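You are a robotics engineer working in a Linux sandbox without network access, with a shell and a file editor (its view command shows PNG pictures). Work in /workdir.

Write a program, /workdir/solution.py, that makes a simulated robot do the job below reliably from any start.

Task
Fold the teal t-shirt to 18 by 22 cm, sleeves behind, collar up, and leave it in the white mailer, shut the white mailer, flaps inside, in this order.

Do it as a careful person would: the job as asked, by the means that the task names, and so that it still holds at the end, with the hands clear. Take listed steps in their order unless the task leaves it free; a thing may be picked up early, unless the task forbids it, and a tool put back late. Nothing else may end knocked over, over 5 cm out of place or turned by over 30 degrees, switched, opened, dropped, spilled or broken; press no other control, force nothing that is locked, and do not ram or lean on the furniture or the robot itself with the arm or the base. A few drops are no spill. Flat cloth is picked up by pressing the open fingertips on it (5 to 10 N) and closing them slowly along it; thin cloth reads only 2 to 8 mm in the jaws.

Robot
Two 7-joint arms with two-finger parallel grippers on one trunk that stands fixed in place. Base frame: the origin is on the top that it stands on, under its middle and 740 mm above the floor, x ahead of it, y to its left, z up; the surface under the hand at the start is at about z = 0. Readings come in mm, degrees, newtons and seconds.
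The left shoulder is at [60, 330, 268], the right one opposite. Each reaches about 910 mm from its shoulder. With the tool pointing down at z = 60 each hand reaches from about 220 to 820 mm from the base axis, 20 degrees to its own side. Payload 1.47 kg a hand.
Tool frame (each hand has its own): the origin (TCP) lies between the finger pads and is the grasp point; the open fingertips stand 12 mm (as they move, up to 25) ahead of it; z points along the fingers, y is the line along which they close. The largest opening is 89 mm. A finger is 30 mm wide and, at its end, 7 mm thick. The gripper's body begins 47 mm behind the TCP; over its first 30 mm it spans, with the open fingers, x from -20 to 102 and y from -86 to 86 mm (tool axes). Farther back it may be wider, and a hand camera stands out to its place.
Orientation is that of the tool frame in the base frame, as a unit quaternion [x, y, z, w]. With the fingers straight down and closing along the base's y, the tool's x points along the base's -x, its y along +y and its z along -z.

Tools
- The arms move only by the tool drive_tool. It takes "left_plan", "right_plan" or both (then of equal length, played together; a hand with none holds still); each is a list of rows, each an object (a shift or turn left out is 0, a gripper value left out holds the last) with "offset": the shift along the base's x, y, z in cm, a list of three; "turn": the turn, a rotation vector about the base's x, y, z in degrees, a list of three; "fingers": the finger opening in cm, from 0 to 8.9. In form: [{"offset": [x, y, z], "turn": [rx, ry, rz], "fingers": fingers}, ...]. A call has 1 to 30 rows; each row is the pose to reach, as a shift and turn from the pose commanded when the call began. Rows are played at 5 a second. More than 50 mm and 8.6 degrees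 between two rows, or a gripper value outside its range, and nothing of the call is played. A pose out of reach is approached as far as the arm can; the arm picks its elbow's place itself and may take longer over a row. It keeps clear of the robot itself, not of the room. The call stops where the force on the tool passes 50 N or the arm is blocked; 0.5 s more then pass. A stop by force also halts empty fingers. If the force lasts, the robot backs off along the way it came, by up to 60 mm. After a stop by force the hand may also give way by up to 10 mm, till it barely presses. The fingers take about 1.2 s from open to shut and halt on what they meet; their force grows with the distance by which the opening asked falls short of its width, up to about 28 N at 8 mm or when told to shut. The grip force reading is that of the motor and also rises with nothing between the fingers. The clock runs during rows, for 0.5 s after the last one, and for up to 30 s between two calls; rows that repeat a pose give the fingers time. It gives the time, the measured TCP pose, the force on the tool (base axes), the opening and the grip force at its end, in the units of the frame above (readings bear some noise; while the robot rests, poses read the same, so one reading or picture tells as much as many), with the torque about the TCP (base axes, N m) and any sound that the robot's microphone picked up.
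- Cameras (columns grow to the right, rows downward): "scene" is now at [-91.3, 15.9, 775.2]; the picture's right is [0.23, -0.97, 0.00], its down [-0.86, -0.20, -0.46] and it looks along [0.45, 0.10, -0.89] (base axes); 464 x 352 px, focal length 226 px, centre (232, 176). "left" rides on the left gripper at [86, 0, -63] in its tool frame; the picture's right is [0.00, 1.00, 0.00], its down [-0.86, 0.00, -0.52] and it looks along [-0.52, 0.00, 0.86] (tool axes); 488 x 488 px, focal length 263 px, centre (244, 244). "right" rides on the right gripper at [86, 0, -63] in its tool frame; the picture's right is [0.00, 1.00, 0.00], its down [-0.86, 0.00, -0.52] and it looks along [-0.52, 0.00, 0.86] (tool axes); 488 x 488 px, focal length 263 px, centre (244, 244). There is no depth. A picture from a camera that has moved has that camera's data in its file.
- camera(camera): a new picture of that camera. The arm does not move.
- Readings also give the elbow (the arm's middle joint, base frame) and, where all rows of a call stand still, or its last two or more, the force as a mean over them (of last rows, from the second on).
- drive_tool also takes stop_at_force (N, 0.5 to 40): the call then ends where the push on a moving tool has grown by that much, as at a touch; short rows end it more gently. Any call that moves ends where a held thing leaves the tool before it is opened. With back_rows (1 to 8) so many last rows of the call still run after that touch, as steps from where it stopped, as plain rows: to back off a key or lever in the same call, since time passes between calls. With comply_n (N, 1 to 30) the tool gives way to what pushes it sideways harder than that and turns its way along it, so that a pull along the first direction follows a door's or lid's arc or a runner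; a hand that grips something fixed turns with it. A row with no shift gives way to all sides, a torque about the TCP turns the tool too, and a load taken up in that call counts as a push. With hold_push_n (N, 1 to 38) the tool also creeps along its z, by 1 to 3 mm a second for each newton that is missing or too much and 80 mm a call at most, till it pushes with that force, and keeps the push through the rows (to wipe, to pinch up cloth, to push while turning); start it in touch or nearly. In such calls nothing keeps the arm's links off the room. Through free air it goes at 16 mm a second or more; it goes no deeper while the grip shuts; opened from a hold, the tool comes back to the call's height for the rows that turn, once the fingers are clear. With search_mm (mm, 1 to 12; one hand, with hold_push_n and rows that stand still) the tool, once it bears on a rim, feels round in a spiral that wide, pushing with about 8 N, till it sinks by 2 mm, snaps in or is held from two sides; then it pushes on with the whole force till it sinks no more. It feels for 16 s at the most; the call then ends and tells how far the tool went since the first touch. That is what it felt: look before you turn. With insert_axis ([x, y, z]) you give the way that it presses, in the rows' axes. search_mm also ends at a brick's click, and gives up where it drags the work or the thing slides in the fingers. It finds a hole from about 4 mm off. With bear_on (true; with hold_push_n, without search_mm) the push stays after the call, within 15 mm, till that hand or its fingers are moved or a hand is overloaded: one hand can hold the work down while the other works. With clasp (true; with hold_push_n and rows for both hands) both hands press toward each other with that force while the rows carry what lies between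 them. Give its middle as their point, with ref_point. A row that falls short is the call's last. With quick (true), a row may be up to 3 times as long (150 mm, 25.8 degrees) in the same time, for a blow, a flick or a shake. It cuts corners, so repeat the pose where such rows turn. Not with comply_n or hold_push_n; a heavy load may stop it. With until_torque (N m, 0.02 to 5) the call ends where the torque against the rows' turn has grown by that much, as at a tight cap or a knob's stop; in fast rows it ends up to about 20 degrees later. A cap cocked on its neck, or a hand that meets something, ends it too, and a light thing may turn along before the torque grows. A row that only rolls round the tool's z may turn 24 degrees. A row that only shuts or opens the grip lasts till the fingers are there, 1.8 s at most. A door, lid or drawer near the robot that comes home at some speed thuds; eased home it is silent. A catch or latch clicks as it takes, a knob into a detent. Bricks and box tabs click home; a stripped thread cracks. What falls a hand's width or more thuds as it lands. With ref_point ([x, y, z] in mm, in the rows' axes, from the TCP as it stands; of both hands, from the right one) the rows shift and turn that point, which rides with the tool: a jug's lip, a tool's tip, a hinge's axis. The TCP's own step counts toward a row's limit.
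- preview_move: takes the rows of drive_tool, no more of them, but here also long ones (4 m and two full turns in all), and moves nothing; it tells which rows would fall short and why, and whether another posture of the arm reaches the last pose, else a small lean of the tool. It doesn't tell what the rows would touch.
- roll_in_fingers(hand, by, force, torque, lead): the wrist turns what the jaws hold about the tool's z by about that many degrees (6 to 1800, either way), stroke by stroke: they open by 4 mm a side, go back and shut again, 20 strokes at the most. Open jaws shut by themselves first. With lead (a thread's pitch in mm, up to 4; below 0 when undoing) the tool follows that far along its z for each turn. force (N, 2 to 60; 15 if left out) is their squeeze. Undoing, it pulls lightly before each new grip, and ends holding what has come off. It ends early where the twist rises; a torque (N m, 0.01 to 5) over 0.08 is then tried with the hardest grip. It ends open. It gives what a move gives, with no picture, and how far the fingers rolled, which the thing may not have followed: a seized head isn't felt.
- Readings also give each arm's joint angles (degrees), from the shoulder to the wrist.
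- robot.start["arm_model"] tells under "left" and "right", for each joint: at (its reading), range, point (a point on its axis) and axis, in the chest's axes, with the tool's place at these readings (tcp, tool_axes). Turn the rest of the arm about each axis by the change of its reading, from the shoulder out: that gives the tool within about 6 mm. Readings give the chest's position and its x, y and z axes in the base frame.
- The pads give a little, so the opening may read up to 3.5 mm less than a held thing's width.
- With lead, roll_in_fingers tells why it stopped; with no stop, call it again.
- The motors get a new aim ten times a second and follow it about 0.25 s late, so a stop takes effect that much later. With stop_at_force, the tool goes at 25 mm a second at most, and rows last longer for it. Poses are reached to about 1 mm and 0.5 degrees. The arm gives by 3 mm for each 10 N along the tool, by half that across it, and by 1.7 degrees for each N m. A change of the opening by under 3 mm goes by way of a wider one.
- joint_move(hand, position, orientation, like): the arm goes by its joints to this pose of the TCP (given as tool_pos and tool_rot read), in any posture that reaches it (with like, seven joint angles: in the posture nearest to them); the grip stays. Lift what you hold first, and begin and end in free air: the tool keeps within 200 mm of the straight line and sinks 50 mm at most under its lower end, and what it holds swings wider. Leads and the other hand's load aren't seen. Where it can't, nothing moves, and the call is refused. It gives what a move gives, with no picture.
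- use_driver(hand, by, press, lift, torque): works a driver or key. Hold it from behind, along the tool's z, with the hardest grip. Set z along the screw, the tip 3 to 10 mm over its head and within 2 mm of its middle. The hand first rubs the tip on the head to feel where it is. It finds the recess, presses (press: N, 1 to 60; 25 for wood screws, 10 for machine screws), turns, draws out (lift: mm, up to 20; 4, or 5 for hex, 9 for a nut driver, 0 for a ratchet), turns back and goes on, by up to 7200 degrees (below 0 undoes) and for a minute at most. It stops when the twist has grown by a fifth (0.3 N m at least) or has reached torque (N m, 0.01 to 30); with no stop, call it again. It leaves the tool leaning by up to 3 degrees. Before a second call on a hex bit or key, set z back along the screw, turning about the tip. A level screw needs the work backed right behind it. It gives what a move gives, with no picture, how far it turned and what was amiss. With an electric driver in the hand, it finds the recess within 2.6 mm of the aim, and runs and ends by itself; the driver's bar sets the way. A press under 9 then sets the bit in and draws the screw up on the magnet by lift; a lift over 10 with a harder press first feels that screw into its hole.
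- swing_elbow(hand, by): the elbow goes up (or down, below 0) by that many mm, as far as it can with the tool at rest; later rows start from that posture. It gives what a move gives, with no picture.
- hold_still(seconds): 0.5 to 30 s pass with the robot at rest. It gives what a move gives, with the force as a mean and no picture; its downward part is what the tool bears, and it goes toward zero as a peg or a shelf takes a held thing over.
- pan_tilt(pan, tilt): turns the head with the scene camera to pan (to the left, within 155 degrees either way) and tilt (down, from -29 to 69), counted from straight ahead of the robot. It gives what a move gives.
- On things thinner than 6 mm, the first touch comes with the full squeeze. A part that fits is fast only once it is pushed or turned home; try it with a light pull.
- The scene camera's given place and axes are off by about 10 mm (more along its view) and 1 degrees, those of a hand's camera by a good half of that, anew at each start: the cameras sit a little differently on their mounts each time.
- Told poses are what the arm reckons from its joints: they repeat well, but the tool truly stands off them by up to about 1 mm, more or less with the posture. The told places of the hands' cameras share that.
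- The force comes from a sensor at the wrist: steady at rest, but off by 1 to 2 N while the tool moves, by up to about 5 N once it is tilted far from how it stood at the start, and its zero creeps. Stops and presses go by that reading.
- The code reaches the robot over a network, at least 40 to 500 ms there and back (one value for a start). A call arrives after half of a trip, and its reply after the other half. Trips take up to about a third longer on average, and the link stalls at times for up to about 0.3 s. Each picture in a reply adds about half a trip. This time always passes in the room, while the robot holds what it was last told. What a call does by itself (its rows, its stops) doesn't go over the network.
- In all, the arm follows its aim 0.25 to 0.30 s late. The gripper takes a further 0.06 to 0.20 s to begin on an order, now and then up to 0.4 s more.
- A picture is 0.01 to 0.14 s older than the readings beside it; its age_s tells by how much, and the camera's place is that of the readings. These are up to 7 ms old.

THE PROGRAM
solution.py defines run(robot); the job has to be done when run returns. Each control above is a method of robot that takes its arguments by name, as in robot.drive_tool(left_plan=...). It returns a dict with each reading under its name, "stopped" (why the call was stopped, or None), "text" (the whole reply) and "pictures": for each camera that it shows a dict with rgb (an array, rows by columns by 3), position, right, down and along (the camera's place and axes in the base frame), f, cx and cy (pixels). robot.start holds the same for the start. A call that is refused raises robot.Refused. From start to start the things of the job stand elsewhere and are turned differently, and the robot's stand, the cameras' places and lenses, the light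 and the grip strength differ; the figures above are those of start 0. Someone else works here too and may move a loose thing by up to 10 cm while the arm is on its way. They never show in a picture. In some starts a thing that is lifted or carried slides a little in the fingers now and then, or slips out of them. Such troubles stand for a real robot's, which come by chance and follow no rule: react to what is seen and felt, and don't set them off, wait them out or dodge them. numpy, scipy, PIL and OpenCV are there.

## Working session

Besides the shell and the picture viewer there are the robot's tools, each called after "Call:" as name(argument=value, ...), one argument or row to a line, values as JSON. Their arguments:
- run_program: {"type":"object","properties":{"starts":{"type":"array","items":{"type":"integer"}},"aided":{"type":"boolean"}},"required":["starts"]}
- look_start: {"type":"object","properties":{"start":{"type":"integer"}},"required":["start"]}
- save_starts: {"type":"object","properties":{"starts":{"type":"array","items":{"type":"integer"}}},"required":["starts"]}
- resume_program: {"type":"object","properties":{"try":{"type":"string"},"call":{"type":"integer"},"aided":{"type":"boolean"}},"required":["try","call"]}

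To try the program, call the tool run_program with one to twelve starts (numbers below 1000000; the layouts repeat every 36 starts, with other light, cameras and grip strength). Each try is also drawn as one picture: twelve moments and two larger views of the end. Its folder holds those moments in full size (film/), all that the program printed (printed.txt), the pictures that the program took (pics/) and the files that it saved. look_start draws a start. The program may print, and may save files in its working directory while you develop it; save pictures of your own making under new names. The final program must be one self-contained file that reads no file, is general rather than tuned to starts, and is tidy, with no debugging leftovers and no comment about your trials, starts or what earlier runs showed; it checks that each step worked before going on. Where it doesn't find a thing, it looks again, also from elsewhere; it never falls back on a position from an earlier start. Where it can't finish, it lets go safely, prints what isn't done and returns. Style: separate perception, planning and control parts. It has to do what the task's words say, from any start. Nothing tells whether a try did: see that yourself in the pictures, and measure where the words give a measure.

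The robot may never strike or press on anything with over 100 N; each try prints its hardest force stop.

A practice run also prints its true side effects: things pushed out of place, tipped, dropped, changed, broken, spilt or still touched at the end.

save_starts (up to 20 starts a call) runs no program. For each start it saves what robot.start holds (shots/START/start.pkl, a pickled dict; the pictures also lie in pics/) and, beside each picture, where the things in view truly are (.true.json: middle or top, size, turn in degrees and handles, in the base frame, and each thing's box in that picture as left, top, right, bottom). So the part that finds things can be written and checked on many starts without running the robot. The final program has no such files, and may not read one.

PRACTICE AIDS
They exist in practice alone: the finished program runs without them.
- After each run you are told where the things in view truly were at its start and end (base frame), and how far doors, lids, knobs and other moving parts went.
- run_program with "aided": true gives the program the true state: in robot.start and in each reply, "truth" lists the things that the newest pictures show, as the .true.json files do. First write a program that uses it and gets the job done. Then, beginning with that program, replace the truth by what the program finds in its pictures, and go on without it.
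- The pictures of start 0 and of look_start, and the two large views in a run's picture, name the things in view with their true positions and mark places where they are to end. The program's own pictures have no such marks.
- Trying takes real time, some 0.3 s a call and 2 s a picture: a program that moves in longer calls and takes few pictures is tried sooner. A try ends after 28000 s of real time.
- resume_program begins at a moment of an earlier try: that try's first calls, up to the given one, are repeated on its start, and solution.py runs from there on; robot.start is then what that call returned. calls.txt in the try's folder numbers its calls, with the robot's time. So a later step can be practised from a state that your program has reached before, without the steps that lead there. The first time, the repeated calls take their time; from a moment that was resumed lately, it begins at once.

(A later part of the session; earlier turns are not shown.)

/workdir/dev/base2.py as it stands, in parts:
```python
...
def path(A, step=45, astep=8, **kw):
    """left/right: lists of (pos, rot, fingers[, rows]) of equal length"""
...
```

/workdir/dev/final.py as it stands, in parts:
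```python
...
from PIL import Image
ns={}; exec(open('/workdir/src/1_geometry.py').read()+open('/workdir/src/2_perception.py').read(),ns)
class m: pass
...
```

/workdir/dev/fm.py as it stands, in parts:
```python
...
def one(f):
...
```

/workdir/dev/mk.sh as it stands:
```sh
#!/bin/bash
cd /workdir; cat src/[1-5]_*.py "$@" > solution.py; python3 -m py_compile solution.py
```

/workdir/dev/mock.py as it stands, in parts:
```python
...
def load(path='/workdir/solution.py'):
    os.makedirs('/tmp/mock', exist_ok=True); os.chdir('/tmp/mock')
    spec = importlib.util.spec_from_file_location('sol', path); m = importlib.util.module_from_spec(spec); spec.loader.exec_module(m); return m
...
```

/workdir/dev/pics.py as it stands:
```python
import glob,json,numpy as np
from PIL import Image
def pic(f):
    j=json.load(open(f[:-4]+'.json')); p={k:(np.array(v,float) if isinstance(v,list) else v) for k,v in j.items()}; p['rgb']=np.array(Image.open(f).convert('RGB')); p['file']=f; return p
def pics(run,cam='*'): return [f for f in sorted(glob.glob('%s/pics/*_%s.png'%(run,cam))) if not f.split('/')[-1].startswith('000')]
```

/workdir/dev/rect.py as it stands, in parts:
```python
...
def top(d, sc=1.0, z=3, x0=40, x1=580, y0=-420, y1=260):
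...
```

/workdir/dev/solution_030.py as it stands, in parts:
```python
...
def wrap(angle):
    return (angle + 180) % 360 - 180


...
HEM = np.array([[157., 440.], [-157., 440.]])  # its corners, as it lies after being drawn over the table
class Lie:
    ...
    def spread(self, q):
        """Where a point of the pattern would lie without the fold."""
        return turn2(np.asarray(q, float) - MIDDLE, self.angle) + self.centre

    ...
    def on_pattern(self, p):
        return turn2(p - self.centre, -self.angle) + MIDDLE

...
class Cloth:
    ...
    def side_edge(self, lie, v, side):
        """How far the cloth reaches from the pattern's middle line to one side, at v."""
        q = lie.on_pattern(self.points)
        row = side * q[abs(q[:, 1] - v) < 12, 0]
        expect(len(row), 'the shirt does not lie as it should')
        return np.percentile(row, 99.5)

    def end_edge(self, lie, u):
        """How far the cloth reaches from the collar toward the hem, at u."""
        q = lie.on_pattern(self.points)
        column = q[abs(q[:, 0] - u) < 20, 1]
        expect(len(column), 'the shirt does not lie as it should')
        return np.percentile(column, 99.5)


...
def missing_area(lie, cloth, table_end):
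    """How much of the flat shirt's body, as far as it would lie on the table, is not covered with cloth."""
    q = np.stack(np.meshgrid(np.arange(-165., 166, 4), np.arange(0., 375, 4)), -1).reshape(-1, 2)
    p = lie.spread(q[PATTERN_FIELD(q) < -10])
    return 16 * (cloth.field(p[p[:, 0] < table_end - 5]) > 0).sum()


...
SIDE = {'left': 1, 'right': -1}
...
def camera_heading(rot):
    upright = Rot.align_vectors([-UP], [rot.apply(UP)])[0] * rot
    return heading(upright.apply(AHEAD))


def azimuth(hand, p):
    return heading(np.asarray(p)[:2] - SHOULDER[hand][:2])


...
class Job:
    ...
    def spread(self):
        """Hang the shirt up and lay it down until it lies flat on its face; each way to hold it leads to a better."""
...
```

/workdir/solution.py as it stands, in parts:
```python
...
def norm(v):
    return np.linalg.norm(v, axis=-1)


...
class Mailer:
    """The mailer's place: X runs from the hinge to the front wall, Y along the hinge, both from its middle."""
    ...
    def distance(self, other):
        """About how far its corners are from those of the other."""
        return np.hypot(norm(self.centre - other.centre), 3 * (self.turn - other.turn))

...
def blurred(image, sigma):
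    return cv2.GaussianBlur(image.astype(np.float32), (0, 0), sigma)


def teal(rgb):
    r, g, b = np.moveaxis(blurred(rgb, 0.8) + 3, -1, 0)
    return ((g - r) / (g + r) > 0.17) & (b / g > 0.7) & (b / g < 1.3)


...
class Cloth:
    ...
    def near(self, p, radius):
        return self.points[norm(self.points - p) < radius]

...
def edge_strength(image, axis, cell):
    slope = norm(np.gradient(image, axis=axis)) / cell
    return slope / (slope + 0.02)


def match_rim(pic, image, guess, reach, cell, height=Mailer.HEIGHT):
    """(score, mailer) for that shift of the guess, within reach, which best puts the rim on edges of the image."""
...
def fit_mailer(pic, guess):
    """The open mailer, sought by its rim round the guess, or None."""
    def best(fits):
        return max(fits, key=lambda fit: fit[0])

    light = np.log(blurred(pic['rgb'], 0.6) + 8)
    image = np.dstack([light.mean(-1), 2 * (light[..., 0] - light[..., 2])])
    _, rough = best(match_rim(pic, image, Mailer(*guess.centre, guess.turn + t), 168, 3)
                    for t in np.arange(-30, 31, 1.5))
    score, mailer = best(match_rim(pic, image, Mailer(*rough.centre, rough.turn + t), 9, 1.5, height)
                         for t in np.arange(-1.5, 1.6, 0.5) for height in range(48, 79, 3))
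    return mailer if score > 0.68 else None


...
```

```bash
cd /workdir; python3 - <<'E'
import sys; sys.path[:0]=['/workdir','/workdir/dev']
from fm import *
for f in ['030_start54321/pics/007','025_start36/pics/007','025_start123456/pics/153','025_start123456/pics/139','025_start123456/pics/132','025_start777777/pics/182','030_start43/pics/126','030_start9/pics/123','030_start75/pics/148']:
    f,side,out=one('runs/'+f+'_left.png'); print(f[5:],*['| %.2f %.2f %s %.1f h%d'%(s,s2,m.centre.round(),m.turn,h) for s,s2,m,h in out])
E
grep -h "^PIC.*left" runs/025_start123456/log.txt | cut -c1-80 | tail -10; grep -h "^PIC.*left" runs/025_start777777/log.txt | cut -c1-80 | tail -7;
```

```text
030_start54321/pics/007_left.png | 0.69 0.79 [323. 374.] -0.5 h69 | 0.69 0.79 [335. 374.] -0.5 h69 | 0.72 0.79 [335. 374.] -0.5 h69 | 0.67 0.79 [335. 374.] -0.5 h69
025_start36/pics/007_left.png | 0.69 0.80 [294. 308.] -10.0 h63 | 0.74 0.80 [306. 306.] -10.0 h63 | 0.72 0.80 [306. 306.] -10.0 h63 | 0.65 0.80 [306. 306.] -10.0 h63
025_start123456/pics/153_left.png | 0.76 0.81 [357. 318.] 1.0 h51 | 0.75 0.82 [355. 330.] 1.0 h69 | 0.76 0.82 [355. 330.] 1.0 h69 | 0.73 0.82 [355. 330.] 1.0 h69
025_start123456/pics/139_left.png | 0.72 0.78 [357. 314.] 0.5 h54 | 0.71 0.81 [355. 326.] 0.5 h72 | 0.75 0.81 [355. 326.] 0.5 h72 | 0.71 0.81 [355. 326.] 0.5 h72
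025_start123456/pics/132_left.png | 0.72 0.79 [357. 314.] 0.5 h54 | 0.72 0.81 [355. 326.] 0.5 h72 | 0.75 0.81 [355. 326.] 0.5 h72 | 0.71 0.81 [355. 326.] 0.5 h72
025_start777777/pics/182_left.png | 0.74 0.77 [358. 268.] 0.0 h57 | 0.74 0.79 [358. 307.] 0.0 h60 | 0.73 0.76 [375. 268.] 0.0 h57 | 0.73 0.77 [358. 268.] 0.0 h57
030_start43/pics/126_left.png | 0.77 0.85 [356. 326.] 1.0 h63 | 0.78 0.85 [356. 326.] 1.0 h63 | 0.75 0.85 [356. 326.] 1.0 h63 | 0.67 0.79 [376. 391.] 0.5 h48
030_start9/pics/123_left.png | 0.76 0.79 [354. 359.] 0.5 h54 | 0.75 0.84 [353. 320.] 1.0 h66 | 0.77 0.84 [353. 320.] 1.0 h66 | 0.71 0.72 [371. 264.] 1.0 h66
030_start75/pics/148_left.png | 0.65 0.73 [359. 335.] 1.0 h60 | 0.68 0.73 [359. 334.] 1.0 h60 | 0.68 0.77 [358. 320.] 0.5 h75 | 0.73 0.77 [358. 320.] 0.5 h75
PIC 23 left view_mailer box 355,323 0.0
PIC 24 left view_mailer box 355,323 0.0
PIC 26 left pack box 355,323 0.0
PIC 27 left view_mailer box 354,328 1.0
PIC 28 left view_mailer box 354,328 1.0
PIC 29 left view_mailer box 354,328 1.0
PIC 30 left view_mailer box 354,328 1.0
PIC 31 left take_lid box 355,331 1.0
PIC 32 left press_home lid 90 tuck flap 103 left lid wing 88 right lid wing 90 b
PIC 33 left press_home lid 89 tuck flap 103 left lid wing 88 right lid wing 90 b
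PIC 31 left view_mailer box 354,319 0.0
PIC 32 left view_mailer box 354,319 0.0
PIC 33 left view_mailer box 354,319 0.0
PIC 34 left view_mailer box 354,319 0.0
PIC 35 left take_lid box 354,321 0.0
PIC 36 left press_home lid 90 tuck flap 104 left lid wing 88 right lid wing 91 b
PIC 37 left press_home lid 90 tuck flap 103 left lid wing 88 right lid wing 91 b
```

```bash
cd /workdir; python3 - <<'E'
def sub(f,a,b):
    s=open(f).read(); assert s.count(a)==1,(f,a,s.count(a)); open(f,'w').write(s.replace(a,b))
G,P,L,C,J=['src/%s.py'%n for n in ('1_geometry','2_perception','3_planning','4_control','5_job')]
sub(P,'''    slope = norm(np.gradient(image, axis=axis)) / cell
    return slope / (slope + 0.02)


def match_rim(pic, image, guess, reach, cell, height=Mailer.HEIGHT):''','''    """How sharply the image changes along an axis; its last channel tells where that counts."""
    slope = norm(np.gradient(image[..., :-1], axis=axis)) / cell
    return image[..., -1] * slope / (slope + 0.02)


def match_rim(pic, image, guess, reach, cell, height):''')
sub(P,'''    """The open mailer, sought by its rim round the guess, or None."""
    def best(fits):
        return max(fits, key=lambda fit: fit[0])

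    light = np.log(blurred(pic['rgb'], 0.6) + 8)
    image = np.dstack([light.mean(-1), 2 * (light[..., 0] - light[..., 2])])
    _, rough = best(match_rim(pic, image, Mailer(*guess.centre, guess.turn + t), 168, 3)
                    for t in np.arange(-30, 31, 1.5))
    score, mailer = best(match_rim(pic, image, Mailer(*rough.centre, rough.turn + t), 9, 1.5, height)
                         for t in np.arange(-1.5, 1.6, 0.5) for height in range(48, 79, 3))
    return mailer if score > 0.68 else None
''','''    """The open mailer, sought by its rim round the guess, or None. Leaving the height open takes up errors of scale."""
    def best(near, turns, heights, reach, cell):
        return max((match_rim(pic, image, Mailer(*near.centre, near.turn + turn), reach, cell, height)
                    for turn in turns for height in heights), key=lambda fit: fit[0])

    light = np.log(blurred(pic['rgb'], 0.6) + 8)
    no_cloth = ~ndi.binary_dilation(teal(pic['rgb']), iterations=2)
    image = np.dstack([light.mean(-1), 2 * (light[..., 0] - light[..., 2]), no_cloth])
    rough = best(guess, np.arange(-30, 31, 1.5), (56, 63, 70), 168, 3)[1]
    score, mailer = best(rough, np.arange(-1.5, 1.6, 0.5), range(48, 79, 3), 9, 1.5)
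    return mailer if score > 0.68 else None
''')
E
dev/mk.sh; cat > dev/fm.py <<'E'
import sys; sys.path[:0]=['/workdir','/workdir/dev']
from solution import *; from pics import *
import solution, pickle
from multiprocessing import Pool
cv2.setNumThreads(1)
def best(f): return max(f,key=lambda x:x[0])
def one(f):
    p=pic(f)
    if abs(p['position'][2]-453)>15: return
    side=-np.sign(p['along'][1]) if abs(p['along'][0])<.25 else 0; g=Mailer(p['position'][0]-(70 if side else 196),p['position'][1]-126*side,0)
    light=np.log(blurred(p['rgb'],.6)+8); image=np.dstack([light.mean(-1),2*(light[...,0]-light[...,2]),~ndi.binary_dilation(teal(p['rgb']),iterations=2)])
    out=[]
    for H in (56,63,70):
        s,r=best(match_rim(p,image,Mailer(*g.centre,t),168,3,H) for t in np.arange(-12,4,1.5))
        same=[o for o in out if o[4].distance(r)<4]
        if same: s2,m,h=same[0][1:4]
        else: s2,m,h=best([(*match_rim(p,image,Mailer(*r.centre,r.turn+t),9,1.5,h),h) for t in np.arange(-1.5,1.6,.5) for h in range(48,79,3)])
        out.append((s,s2,m,h,r))
    return f,side,out
if __name__=='__main__':
    P=Pool(2)
    for r in sys.argv[1:]:
        O=[o for o in P.map(one,pics(r,'left')) if o]; S=[]
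        for f,side,out in O:
            b=max(out,key=lambda o:o[1]); S.append(b[1])
            if any(o[2].distance(b[2])>6 for o in out): print('   ',f[-12:-9],*['| %.2f %.2f %s h%d'%(s,s2,m.centre.round(),h) for s,s2,m,h,_ in out])
        print(r[5:],len(O),'true %.2f..%.2f'%(min(S),max(S)),flush=True)
E
time python3 dev/fm.py runs/030_* runs/025_*
```

```text
    007 | 0.68 0.78 [322. 387.] h69 | 0.70 0.78 [323. 387.] h69 | 0.71 0.78 [333. 387.] h69
030_start1000 14 true 0.78..0.84
030_start17 14 true 0.79..0.84
030_start25 16 true 0.78..0.84
    007 | 0.74 0.80 [323. 391.] h57 | 0.72 0.80 [323. 391.] h57 | 0.68 0.73 [329. 408.] h78
    009 | 0.75 0.82 [316. 397.] h57 | 0.72 0.82 [315. 397.] h57 | 0.68 0.74 [318. 448.] h69
030_start37 14 true 0.80..0.84
030_start40 16 true 0.79..0.85
    007 | 0.72 0.81 [319. 328.] h63 | 0.75 0.80 [330. 328.] h63 | 0.70 0.80 [330. 328.] h63
030_start43 14 true 0.81..0.85
030_start54321 18 true 0.79..0.83
030_start72 14 true 0.78..0.84
030_start74 14 true 0.81..0.85
    148 | 0.68 0.73 [359. 335.] h60 | 0.68 0.73 [359. 335.] h60 | 0.70 0.77 [358. 320.] h75
    152 | 0.67 0.73 [359. 335.] h60 | 0.67 0.73 [359. 335.] h60 | 0.71 0.79 [358. 321.] h75
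    267 | 0.68 0.74 [359. 336.] h57 | 0.67 0.74 [359. 336.] h57 | 0.71 0.79 [358. 322.] h75
    271 | 0.68 0.74 [359. 335.] h60 | 0.67 0.74 [359. 335.] h60 | 0.72 0.80 [358. 322.] h75
030_start75 28 true 0.77..0.83
    021 | 0.72 0.80 [367. 440.] h60 | 0.71 0.80 [367. 440.] h60 | 0.73 0.82 [366. 450.] h72
030_start888888 3 true 0.78..0.83
030_start9 25 true 0.81..0.85
    127 | 0.73 0.78 [355. 317.] h60 | 0.71 0.81 [354. 326.] h72 | 0.74 0.81 [354. 326.] h72
025_start123456 13 true 0.79..0.83
025_start314159 13 true 0.77..0.82
    007 | 0.72 0.80 [294. 308.] h63 | 0.75 0.80 [306. 306.] h63 | 0.71 0.80 [306. 306.] h63
025_start36 13 true 0.80..0.84
    128 | 0.76 0.83 [354. 312.] h57 | 0.73 0.83 [354. 312.] h57 | 0.68 0.71 [353. 272.] h75
025_start38 13 true 0.81..0.83
    009 | 0.72 0.79 [362. 327.] h57 | 0.70 0.82 [360. 337.] h72 | 0.74 0.82 [360. 337.] h72
    020 | 0.73 0.79 [360. 439.] h57 | 0.71 0.79 [360. 439.] h57 | 0.73 0.81 [359. 449.] h72
    260 | 0.76 0.82 [352. 318.] h57 | 0.75 0.83 [350. 329.] h72 | 0.77 0.83 [350. 329.] h72
    279 | 0.72 0.79 [361. 441.] h60 | 0.71 0.79 [361. 441.] h60 | 0.73 0.82 [360. 450.] h72
025_start39 13 true 0.81..0.84
    143 | 0.75 0.82 [358. 326.] h57 | 0.71 0.82 [358. 326.] h57 | 0.66 0.71 [371. 389.] h78
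025_start41 13 true 0.76..0.85
025_start500010 13 true 0.81..0.85
025_start777777 14 true 0.77..0.82
real	2m8.740s
user	3m57.892s
sys	0m1.124s
```

```bash
cd /workdir; python3 - <<'E'
def sub(f,a,b):
    s=open(f).read(); assert s.count(a)==1,(f,a,s.count(a)); open(f,'w').write(s.replace(a,b))
G,P,L,C,J=['src/%s.py'%n for n in ('1_geometry','2_perception','3_planning','4_control','5_job')]
sub(P,'''    def best(near, turns, heights, reach, cell):
        return max((match_rim(pic, image, Mailer(*near.centre, near.turn + turn), reach, cell, height)
                    for turn in turns for height in heights), key=lambda fit: fit[0])
''','''    def best(guesses, turns, heights, reach, cell):
        return max((match_rim(pic, image, Mailer(*near.centre, near.turn + turn), reach, cell, height)
                    for near in guesses for turn in turns for height in heights), key=lambda fit: fit[0])
''')
sub(P,'''    rough = best(guess, np.arange(-30, 31, 1.5), (56, 63, 70), 168, 3)[1]
''','''    rough = [best([guess], np.arange(-30, 31, 1.5), [height], 168, 3)[1] for height in (56, 63, 70)]
''')
E
cat > dev/replay.py <<'E'
"""feed a recorded run's pictures to a solution file on a posture-free fake robot: replay.py solution rundir [-v]"""
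import sys, os, pickle, numpy as np, importlib.util
sys.path.insert(0, '/workdir/dev')
from pics import *
from scipy.spatial.transform import Rotation as Rot
spec = importlib.util.spec_from_file_location('sol', sys.argv[1]); m = importlib.util.module_from_spec(spec); spec.loader.exec_module(m)
run = sys.argv[2]; Q = pics(run); NOTE = []; LAST = [None]; EV = []
def who(k=2):
    f = sys._getframe(k); n = []
    while f and len(n) < 2:
        if f.f_code.co_name not in ('move', 'carry', 'travel', 'look', '<lambda>', '<listcomp>', '_w'): n.append(f.f_code.co_name)
        f = f.f_back
    return '<'.join(n)
class End(Exception): pass
class R:
    class Refused(Exception): pass
    def __init__(s):
        s.start = pickle.load(open('/workdir/shots/0/start.pkl', 'rb')); s.r = {k: v for k, v in s.start.items() if k != 'pictures'}; s.r['stopped'] = None
        for h in m.HANDS: s.r[h + '_joint angles'] = [0] * 7
        s.roll = {}
    def drive_tool(s, quick=False, stop_at_force=None, **kw):
        w = who()
        for h in m.HANDS:
            p0 = np.array(s.r[h + '_tool_pos']); R0 = Rot.from_quat(s.r[h + '_tool_rot']); worst = 0
            for row in kw.get(h + '_plan') or []:
                f = .55 if w.startswith('stretch') else 1
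                p = p0 + np.array(row['offset']) * 10 * f; rot = Rot.from_rotvec(row['turn'], degrees=True) * R0
                if 'fingers' in row: s.r[h + '_opening'] = max(row['fingers'] * 10, 7)
                s.r[h + '_tool_pos'] = list(p); s.r[h + '_tool_rot'] = list(rot.as_quat())
                if h in s.roll:
                    s.roll[h] += m.wrap(m.camera_heading(rot) - m.azimuth(h, p) - s.roll[h]); worst = max(worst, abs(s.roll[h]))
            if worst > 166: print('   ROLL', h, '%.0f' % worst, 'in', w); s.roll[h] = m.wrap(s.roll[h])
        return dict(s.r)
    def joint_move(s, hand, position, orientation, like):
        s.r[hand + '_tool_pos'] = position; s.r[hand + '_tool_rot'] = orientation; s.roll[hand] = like[6] * m.SIDE[hand]; return dict(s.r)
    def pan_tilt(s, **k): return dict(s.r)
    def hold_still(s, seconds): return dict(s.r)
    def camera(s, camera):
        if not Q: raise End
        if camera not in Q[0]: print('   DESYNC wanted', camera, 'in', who(), 'next', Q[0][-14:]); raise End
        LAST[0] = Q.pop(0); return {'pictures': {camera: pic(LAST[0])}}
def show(name, text):
    f = getattr(m, name)
    def _w(*a, **k):
        r = f(*a, **k); t = text(r, *a); EV.append((name, LAST[0], a, r))
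        if t: print(LAST[0].split('/')[-1][:3], t, end='; ')
        return r
    setattr(m, name, _w)
show('next_hold', lambda r, *a: r[0]); show('shows_print', lambda r, *a: not r and 'SWAP')
show('ready_to_fold', lambda r, lie, c, te, sl: '[%s miss %d/%d a%.0f hem %s%s]' % ('OK' if r else 'no', m.missing_area(lie, c, te), sl, lie.angle, lie.spread(m.HEM.mean(0)).round().astype(int), ' print' * int(c.shows_print)))
rows = lambda lie, c: ' '.join('%.0f' % (c.side_edge(lie, v, 1) + c.side_edge(lie, v, -1)) for v in (100, 180, 260, 340))
show('find_collar', lambda r, lie, c: 'dv %.0f' % lie.on_pattern(r)[1]); show('plan_side_fold', lambda *a: ''); show('plan_half_fold', lambda r, lie, c, *a: 'strip ' + rows(lie, c) + ' end %.0f' % c.end_edge(lie, 0))
show('plan_turn_over', lambda r, lie, c, *a: 'half end %.0f w %.0f' % (c.end_edge(lie, 0), c.side_edge(lie, 170, 1) + c.side_edge(lie, 170, -1)))
cf = m.check_fold
def check(v, t): print('CHECK', np.mean([s.size for s in v], 0).round(), end='; '); EV.append(('check', LAST[0], (), None)); return cf(v, t)
m.check_fold = check
fm = m.fit_mailer; cache = '/tmp/fm_%s.pkl' % os.path.basename(run); C = pickle.load(open(cache, 'rb')) if os.path.exists(cache) else {}
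def fit(p, g):
    if p['file'] not in C: r = fm(p, g); C[p['file']] = r and (*r.centre, r.turn); pickle.dump(C, open(cache, 'wb'))
    return C[p['file']] and m.Mailer(*C[p['file']])
m.fit_mailer = fit
def stop(self): raise End
m.Job.shut = stop
print('==', run)
try: m.run(R())
except End: pass
print()
pickle.dump([(n, f) for n, f, a, r in EV], open('/tmp/ev_%s.pkl' % os.path.basename(run), 'wb'))
E
time (ls -d runs/030_* | xargs -P2 -I{} sh -c 'python3 dev/replay.py dev/solution_030.py {} > /tmp/rp_$(basename {}).txt 2>&1'); cat /tmp/rp_030*.txt
```

```text
== runs/030_start1000
023 tips; 045 tips; 067 tips; 084 shoulders; 095 hem; 101 SWAP; 114 [OK miss 96/3000 a90 hem [ 97 -14]]; 114 dv 9; 129 strip 160 156 158 156 end 444; 137 half end 232 w 158; CHECK [165. 207.]; CHECK [166. 216.]; 
== runs/030_start17
023 tips; 044 hem; 059 [OK miss 544/1800 a88 hem [127  -7]]; 059 dv 32; 075 strip 158 152 150 148 end 422; 083 half end 228 w 152; CHECK [164. 216.]; CHECK [174. 219.]; 
== runs/030_start25
023 tips; 044 hem; 060 [OK miss 496/1800 a86 hem [108   0]]; 060 dv 9; 077 strip 158 152 148 143 end 439; 084 half end 223 w 150; CHECK [156. 204.]; Folding anew, as the shirt measures 156 by 204 mm
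099 tips; 113 tips; 129 tips; 143 tips; 155 tips; 171 tips; 190 hem; 200 [OK miss 16/3800 a88 hem [106 -21]]; 200 dv 2; 214 strip 159 155 155 150 end 450; 220 half end 223 w 155; CHECK [164. 200.]; CHECK [169. 215.]; 
== runs/030_start37
023 tips; 045 tips; 067 shoulders; 078 hem; 084 SWAP; 098 [OK miss 576/2600 a90 hem [108 -11]]; 098 dv 17; 113 strip 162 156 156 144 end 440; 121 half end 226 w 156; CHECK [168. 202.]; CHECK [166. 205.]; 
== runs/030_start40
023 tips; 045 tips; 065 tips; 083 shoulders; 093 hem; 103 [OK miss 208/3000 a87 hem [124 -17]]; 103 dv 27; 118 strip 151 149 151 148 end 433; 125 half end 240 w 152; CHECK [154. 205.]; Folding anew, as the shirt measures 154 by 205 mm
139 tips; 154 tips; 170 shoulders; 179 hem; 189 [OK miss 16/2600 a87 hem [125 -10]]; 189 dv 20; 202 strip 165 160 156 152 end 432; 209 half end 230 w 161; CHECK [168. 202.]; CHECK [186. 209.]; 
== runs/030_start43
023 tips; 044 hem; 059 [OK miss 208/1800 a89 hem [106  -9]]; 059 dv 9; 075 strip 172 169 164 158 end 449; 083 half end 226 w 166; CHECK [188. 204.]; CHECK [191. 211.]; 
== runs/030_start54321
023 tips; 044 tips; 064 tips; 082 hem; 093 [no miss 8800/2600 a87 hem [115  -5]]; 093 hem; 099 SWAP; 112 [no miss 576/3000 a87 hem [90  5] print]; 112 shoulders; 122 hem; 132 [no miss 0/3800 a88 hem [123 -21] print]; 132 shoulders; 142 hem; 147 SWAP; 159 [OK miss 4320/4600 a102 hem [109 -58]]; 159 dv 26; Folding anew, as the first side did not stay folded
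   DESYNC wanted left in view_mailer<unpack next /175_scene.png

== runs/030_start72
022 tips; 044 hem; 058 [OK miss 320/1800 a88 hem [111  -3]]; 058 dv 2; 074 strip 164 156 152 142 end 444; 082 half end 233 w 156; CHECK [167. 208.]; CHECK [179. 215.]; 
== runs/030_start74
023 tips; 044 hem; 060 [OK miss 0/1800 a86 hem [103  -1]]; 060 dv 1; 076 strip 166 162 156 152 end 444; 084 half end 223 w 160; CHECK [170. 205.]; CHECK [173. 217.]; 
== runs/030_start75
023 tips; 045 hem; 060 [no miss 2240/1800 a88 hem [125  -9]]; 060 shoulders; 071 hem; 083 [OK miss 0/2600 a85 hem [102 -10]]; 083 dv 0; 099 strip 163 162 162 156 end 447; 107 half end 230 w 162; CHECK [168. 205.]; Folding anew, as the place of the mailer is not clear
177 tips; 192 hem; 201 [OK miss 64/1800 a87 hem [106  -8]]; 201 dv 2; 214 strip 162 156 150 145 end 448; 221 half end 230 w 158; CHECK [172. 205.]; CHECK [176. 219.]; 
== runs/030_start888888
023 tips; 045 tips; 068 hem; 074 SWAP;    ROLL left 331 in change_hands<lay_by_hem
   DESYNC wanted right in survey<spread next s/082_left.png

== runs/030_start9
023 tips; 045 hem; 060 [OK miss 1264/1800 a89 hem [114  -9]]; 060 dv 14; 076 strip 162 159 154 150 end 438; 083 half end 231 w 158; CHECK [174. 202.]; CHECK [198. 211.]; Folding anew, as the shirt measures 198 by 211 mm
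151 tips; 167 hem; 177 [OK miss 1360/1800 a91 hem [132 -23]]; 177 dv 26; 191 strip 166 158 152 144 end 429; 197 half end 236 w 160; CHECK [186. 208.]; CHECK [203. 236.]; Folding anew, as the shirt measures 203 by 236 mm
260 tips;    ROLL left 273 in lay_by_tips<spread

real	1m2.271s
user	1m54.289s
sys	0m1.876s
```

```bash
cd /workdir; cat > dev/st2.py <<'E'
"""stages from replay events: st2.py out scale run:round ..."""
import sys,pickle,numpy as np,cv2
sys.path.insert(0,'/workdir/dev')
from rect import top; from pics import *
rows=[]; sc=float(sys.argv[2])
for a in sys.argv[3:]:
    run,k=(a+':0').split(':')[:2]; E=pickle.load(open('/tmp/ev_%s.pkl'%run,'rb'))
    i=[n for n,e in enumerate(E) if e[0]=='find_collar'][int(k)]; fs=[]
    for n,f in E[i+1:]:
        if n in('ready_to_fold','next_hold'): break
        if f not in fs: fs.append(f)
    ims=[]
    for j in range(6):
        w=(240,200,125,125,125,125)[j]
        if j>=len(fs): ims.append(np.zeros_like(ims[-1])); continue
        if j<5: im=top({'pic':pic(fs[j])},sc,z=8,x0=70,x1=540,y0=-20-w,y1=-20+w)
        else: im=np.ascontiguousarray(np.rot90(top({'pic':pic(fs[j])},sc,z=18,x0=230,x1=480,y0=90,y1=560),-1))
        cv2.putText(im,a[9:]+' '+fs[j].split('/')[-1][:3],(3,12),0,.42,(255,0,0),1); ims.append(im)
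    h=min(i.shape[0] for i in ims); rows.append(np.hstack([i[:h] for i in ims]))
w=max(r.shape[1] for r in rows); rows=[np.pad(r,((0,0),(0,w-r.shape[1]),(0,0))) for r in rows]
if len(rows)%2: rows.append(rows[0]*0)
cv2.imwrite(sys.argv[1],np.vstack([np.hstack(rows[i:i+2]) for i in range(0,len(rows),2)])[...,::-1])
E
python3 dev/st2.py pics/m.png 0.52 030_start9 030_start9:1 030_start43 030_start40:1 030_start72 030_start25 030_start37 030_start17
```

```text
(no output)
```

View /workdir/pics/m.png

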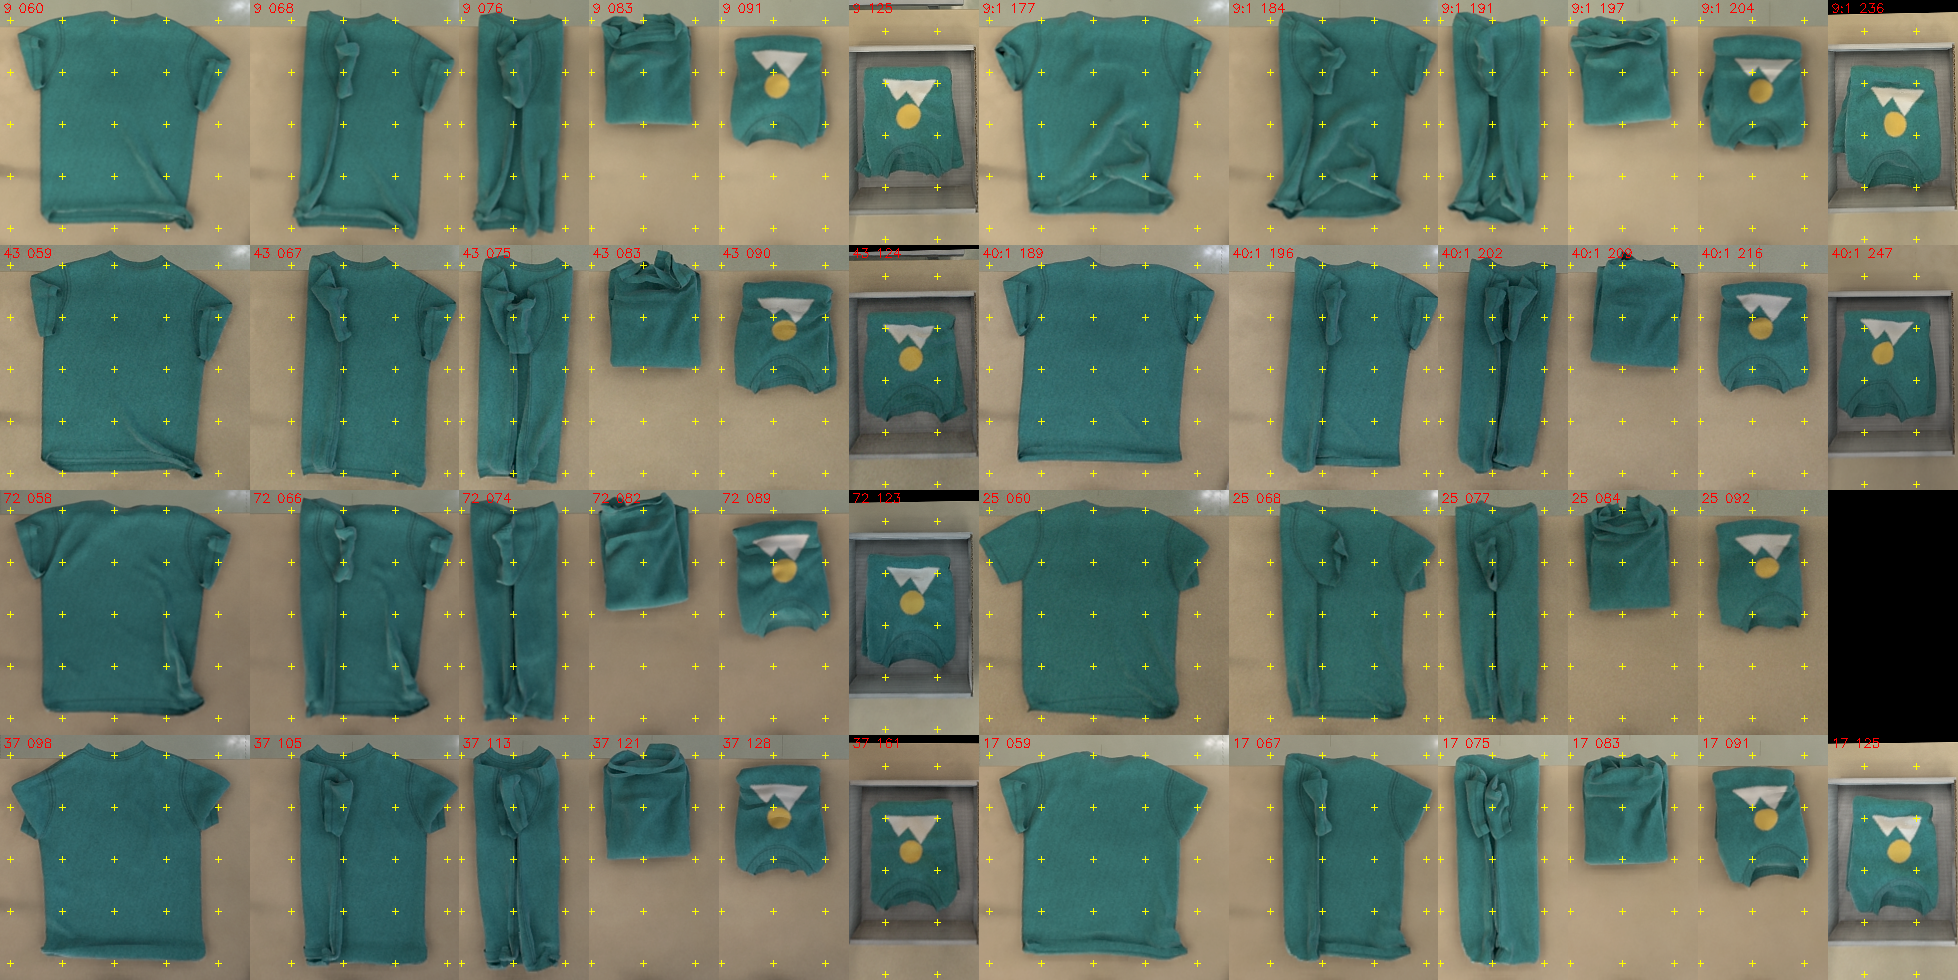

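```bash
cd /workdir; cat > dev/seq.py <<'E'
"""right surveys and scene pictures of a run: seq.py out cols run first last"""
import sys,numpy as np,cv2
sys.path.insert(0,'/workdir/dev')
from rect import top; from pics import *
ims=[]
for f in pics(sys.argv[3]):
    n=int(f.split('/')[-1][:3])
    if not int(sys.argv[4])<=n<=int(sys.argv[5]) or 'left' in f: continue
    p=pic(f)
    if 'scene' in f: im=cv2.resize(np.clip(255*(p['rgb'][60:250,170:408]/255)**.75,0,255).astype(np.uint8),(272,216))
    elif abs(p['position'][2]-480)<8: im=top({'pic':p},.4)
    else: continue
    cv2.putText(im,str(n),(3,14),0,.5,(255,0,0),1); ims.append(im)
c=int(sys.argv[2])
while len(ims)%c: ims.append(ims[0]*0)
cv2.imwrite(sys.argv[1],np.vstack([np.hstack(ims[i:i+c]) for i in range(0,len(ims),c)])[...,::-1])
E
python3 dev/seq.py pics/m.png 7 runs/030_start54321 40 275
```

```text
(no output)
```

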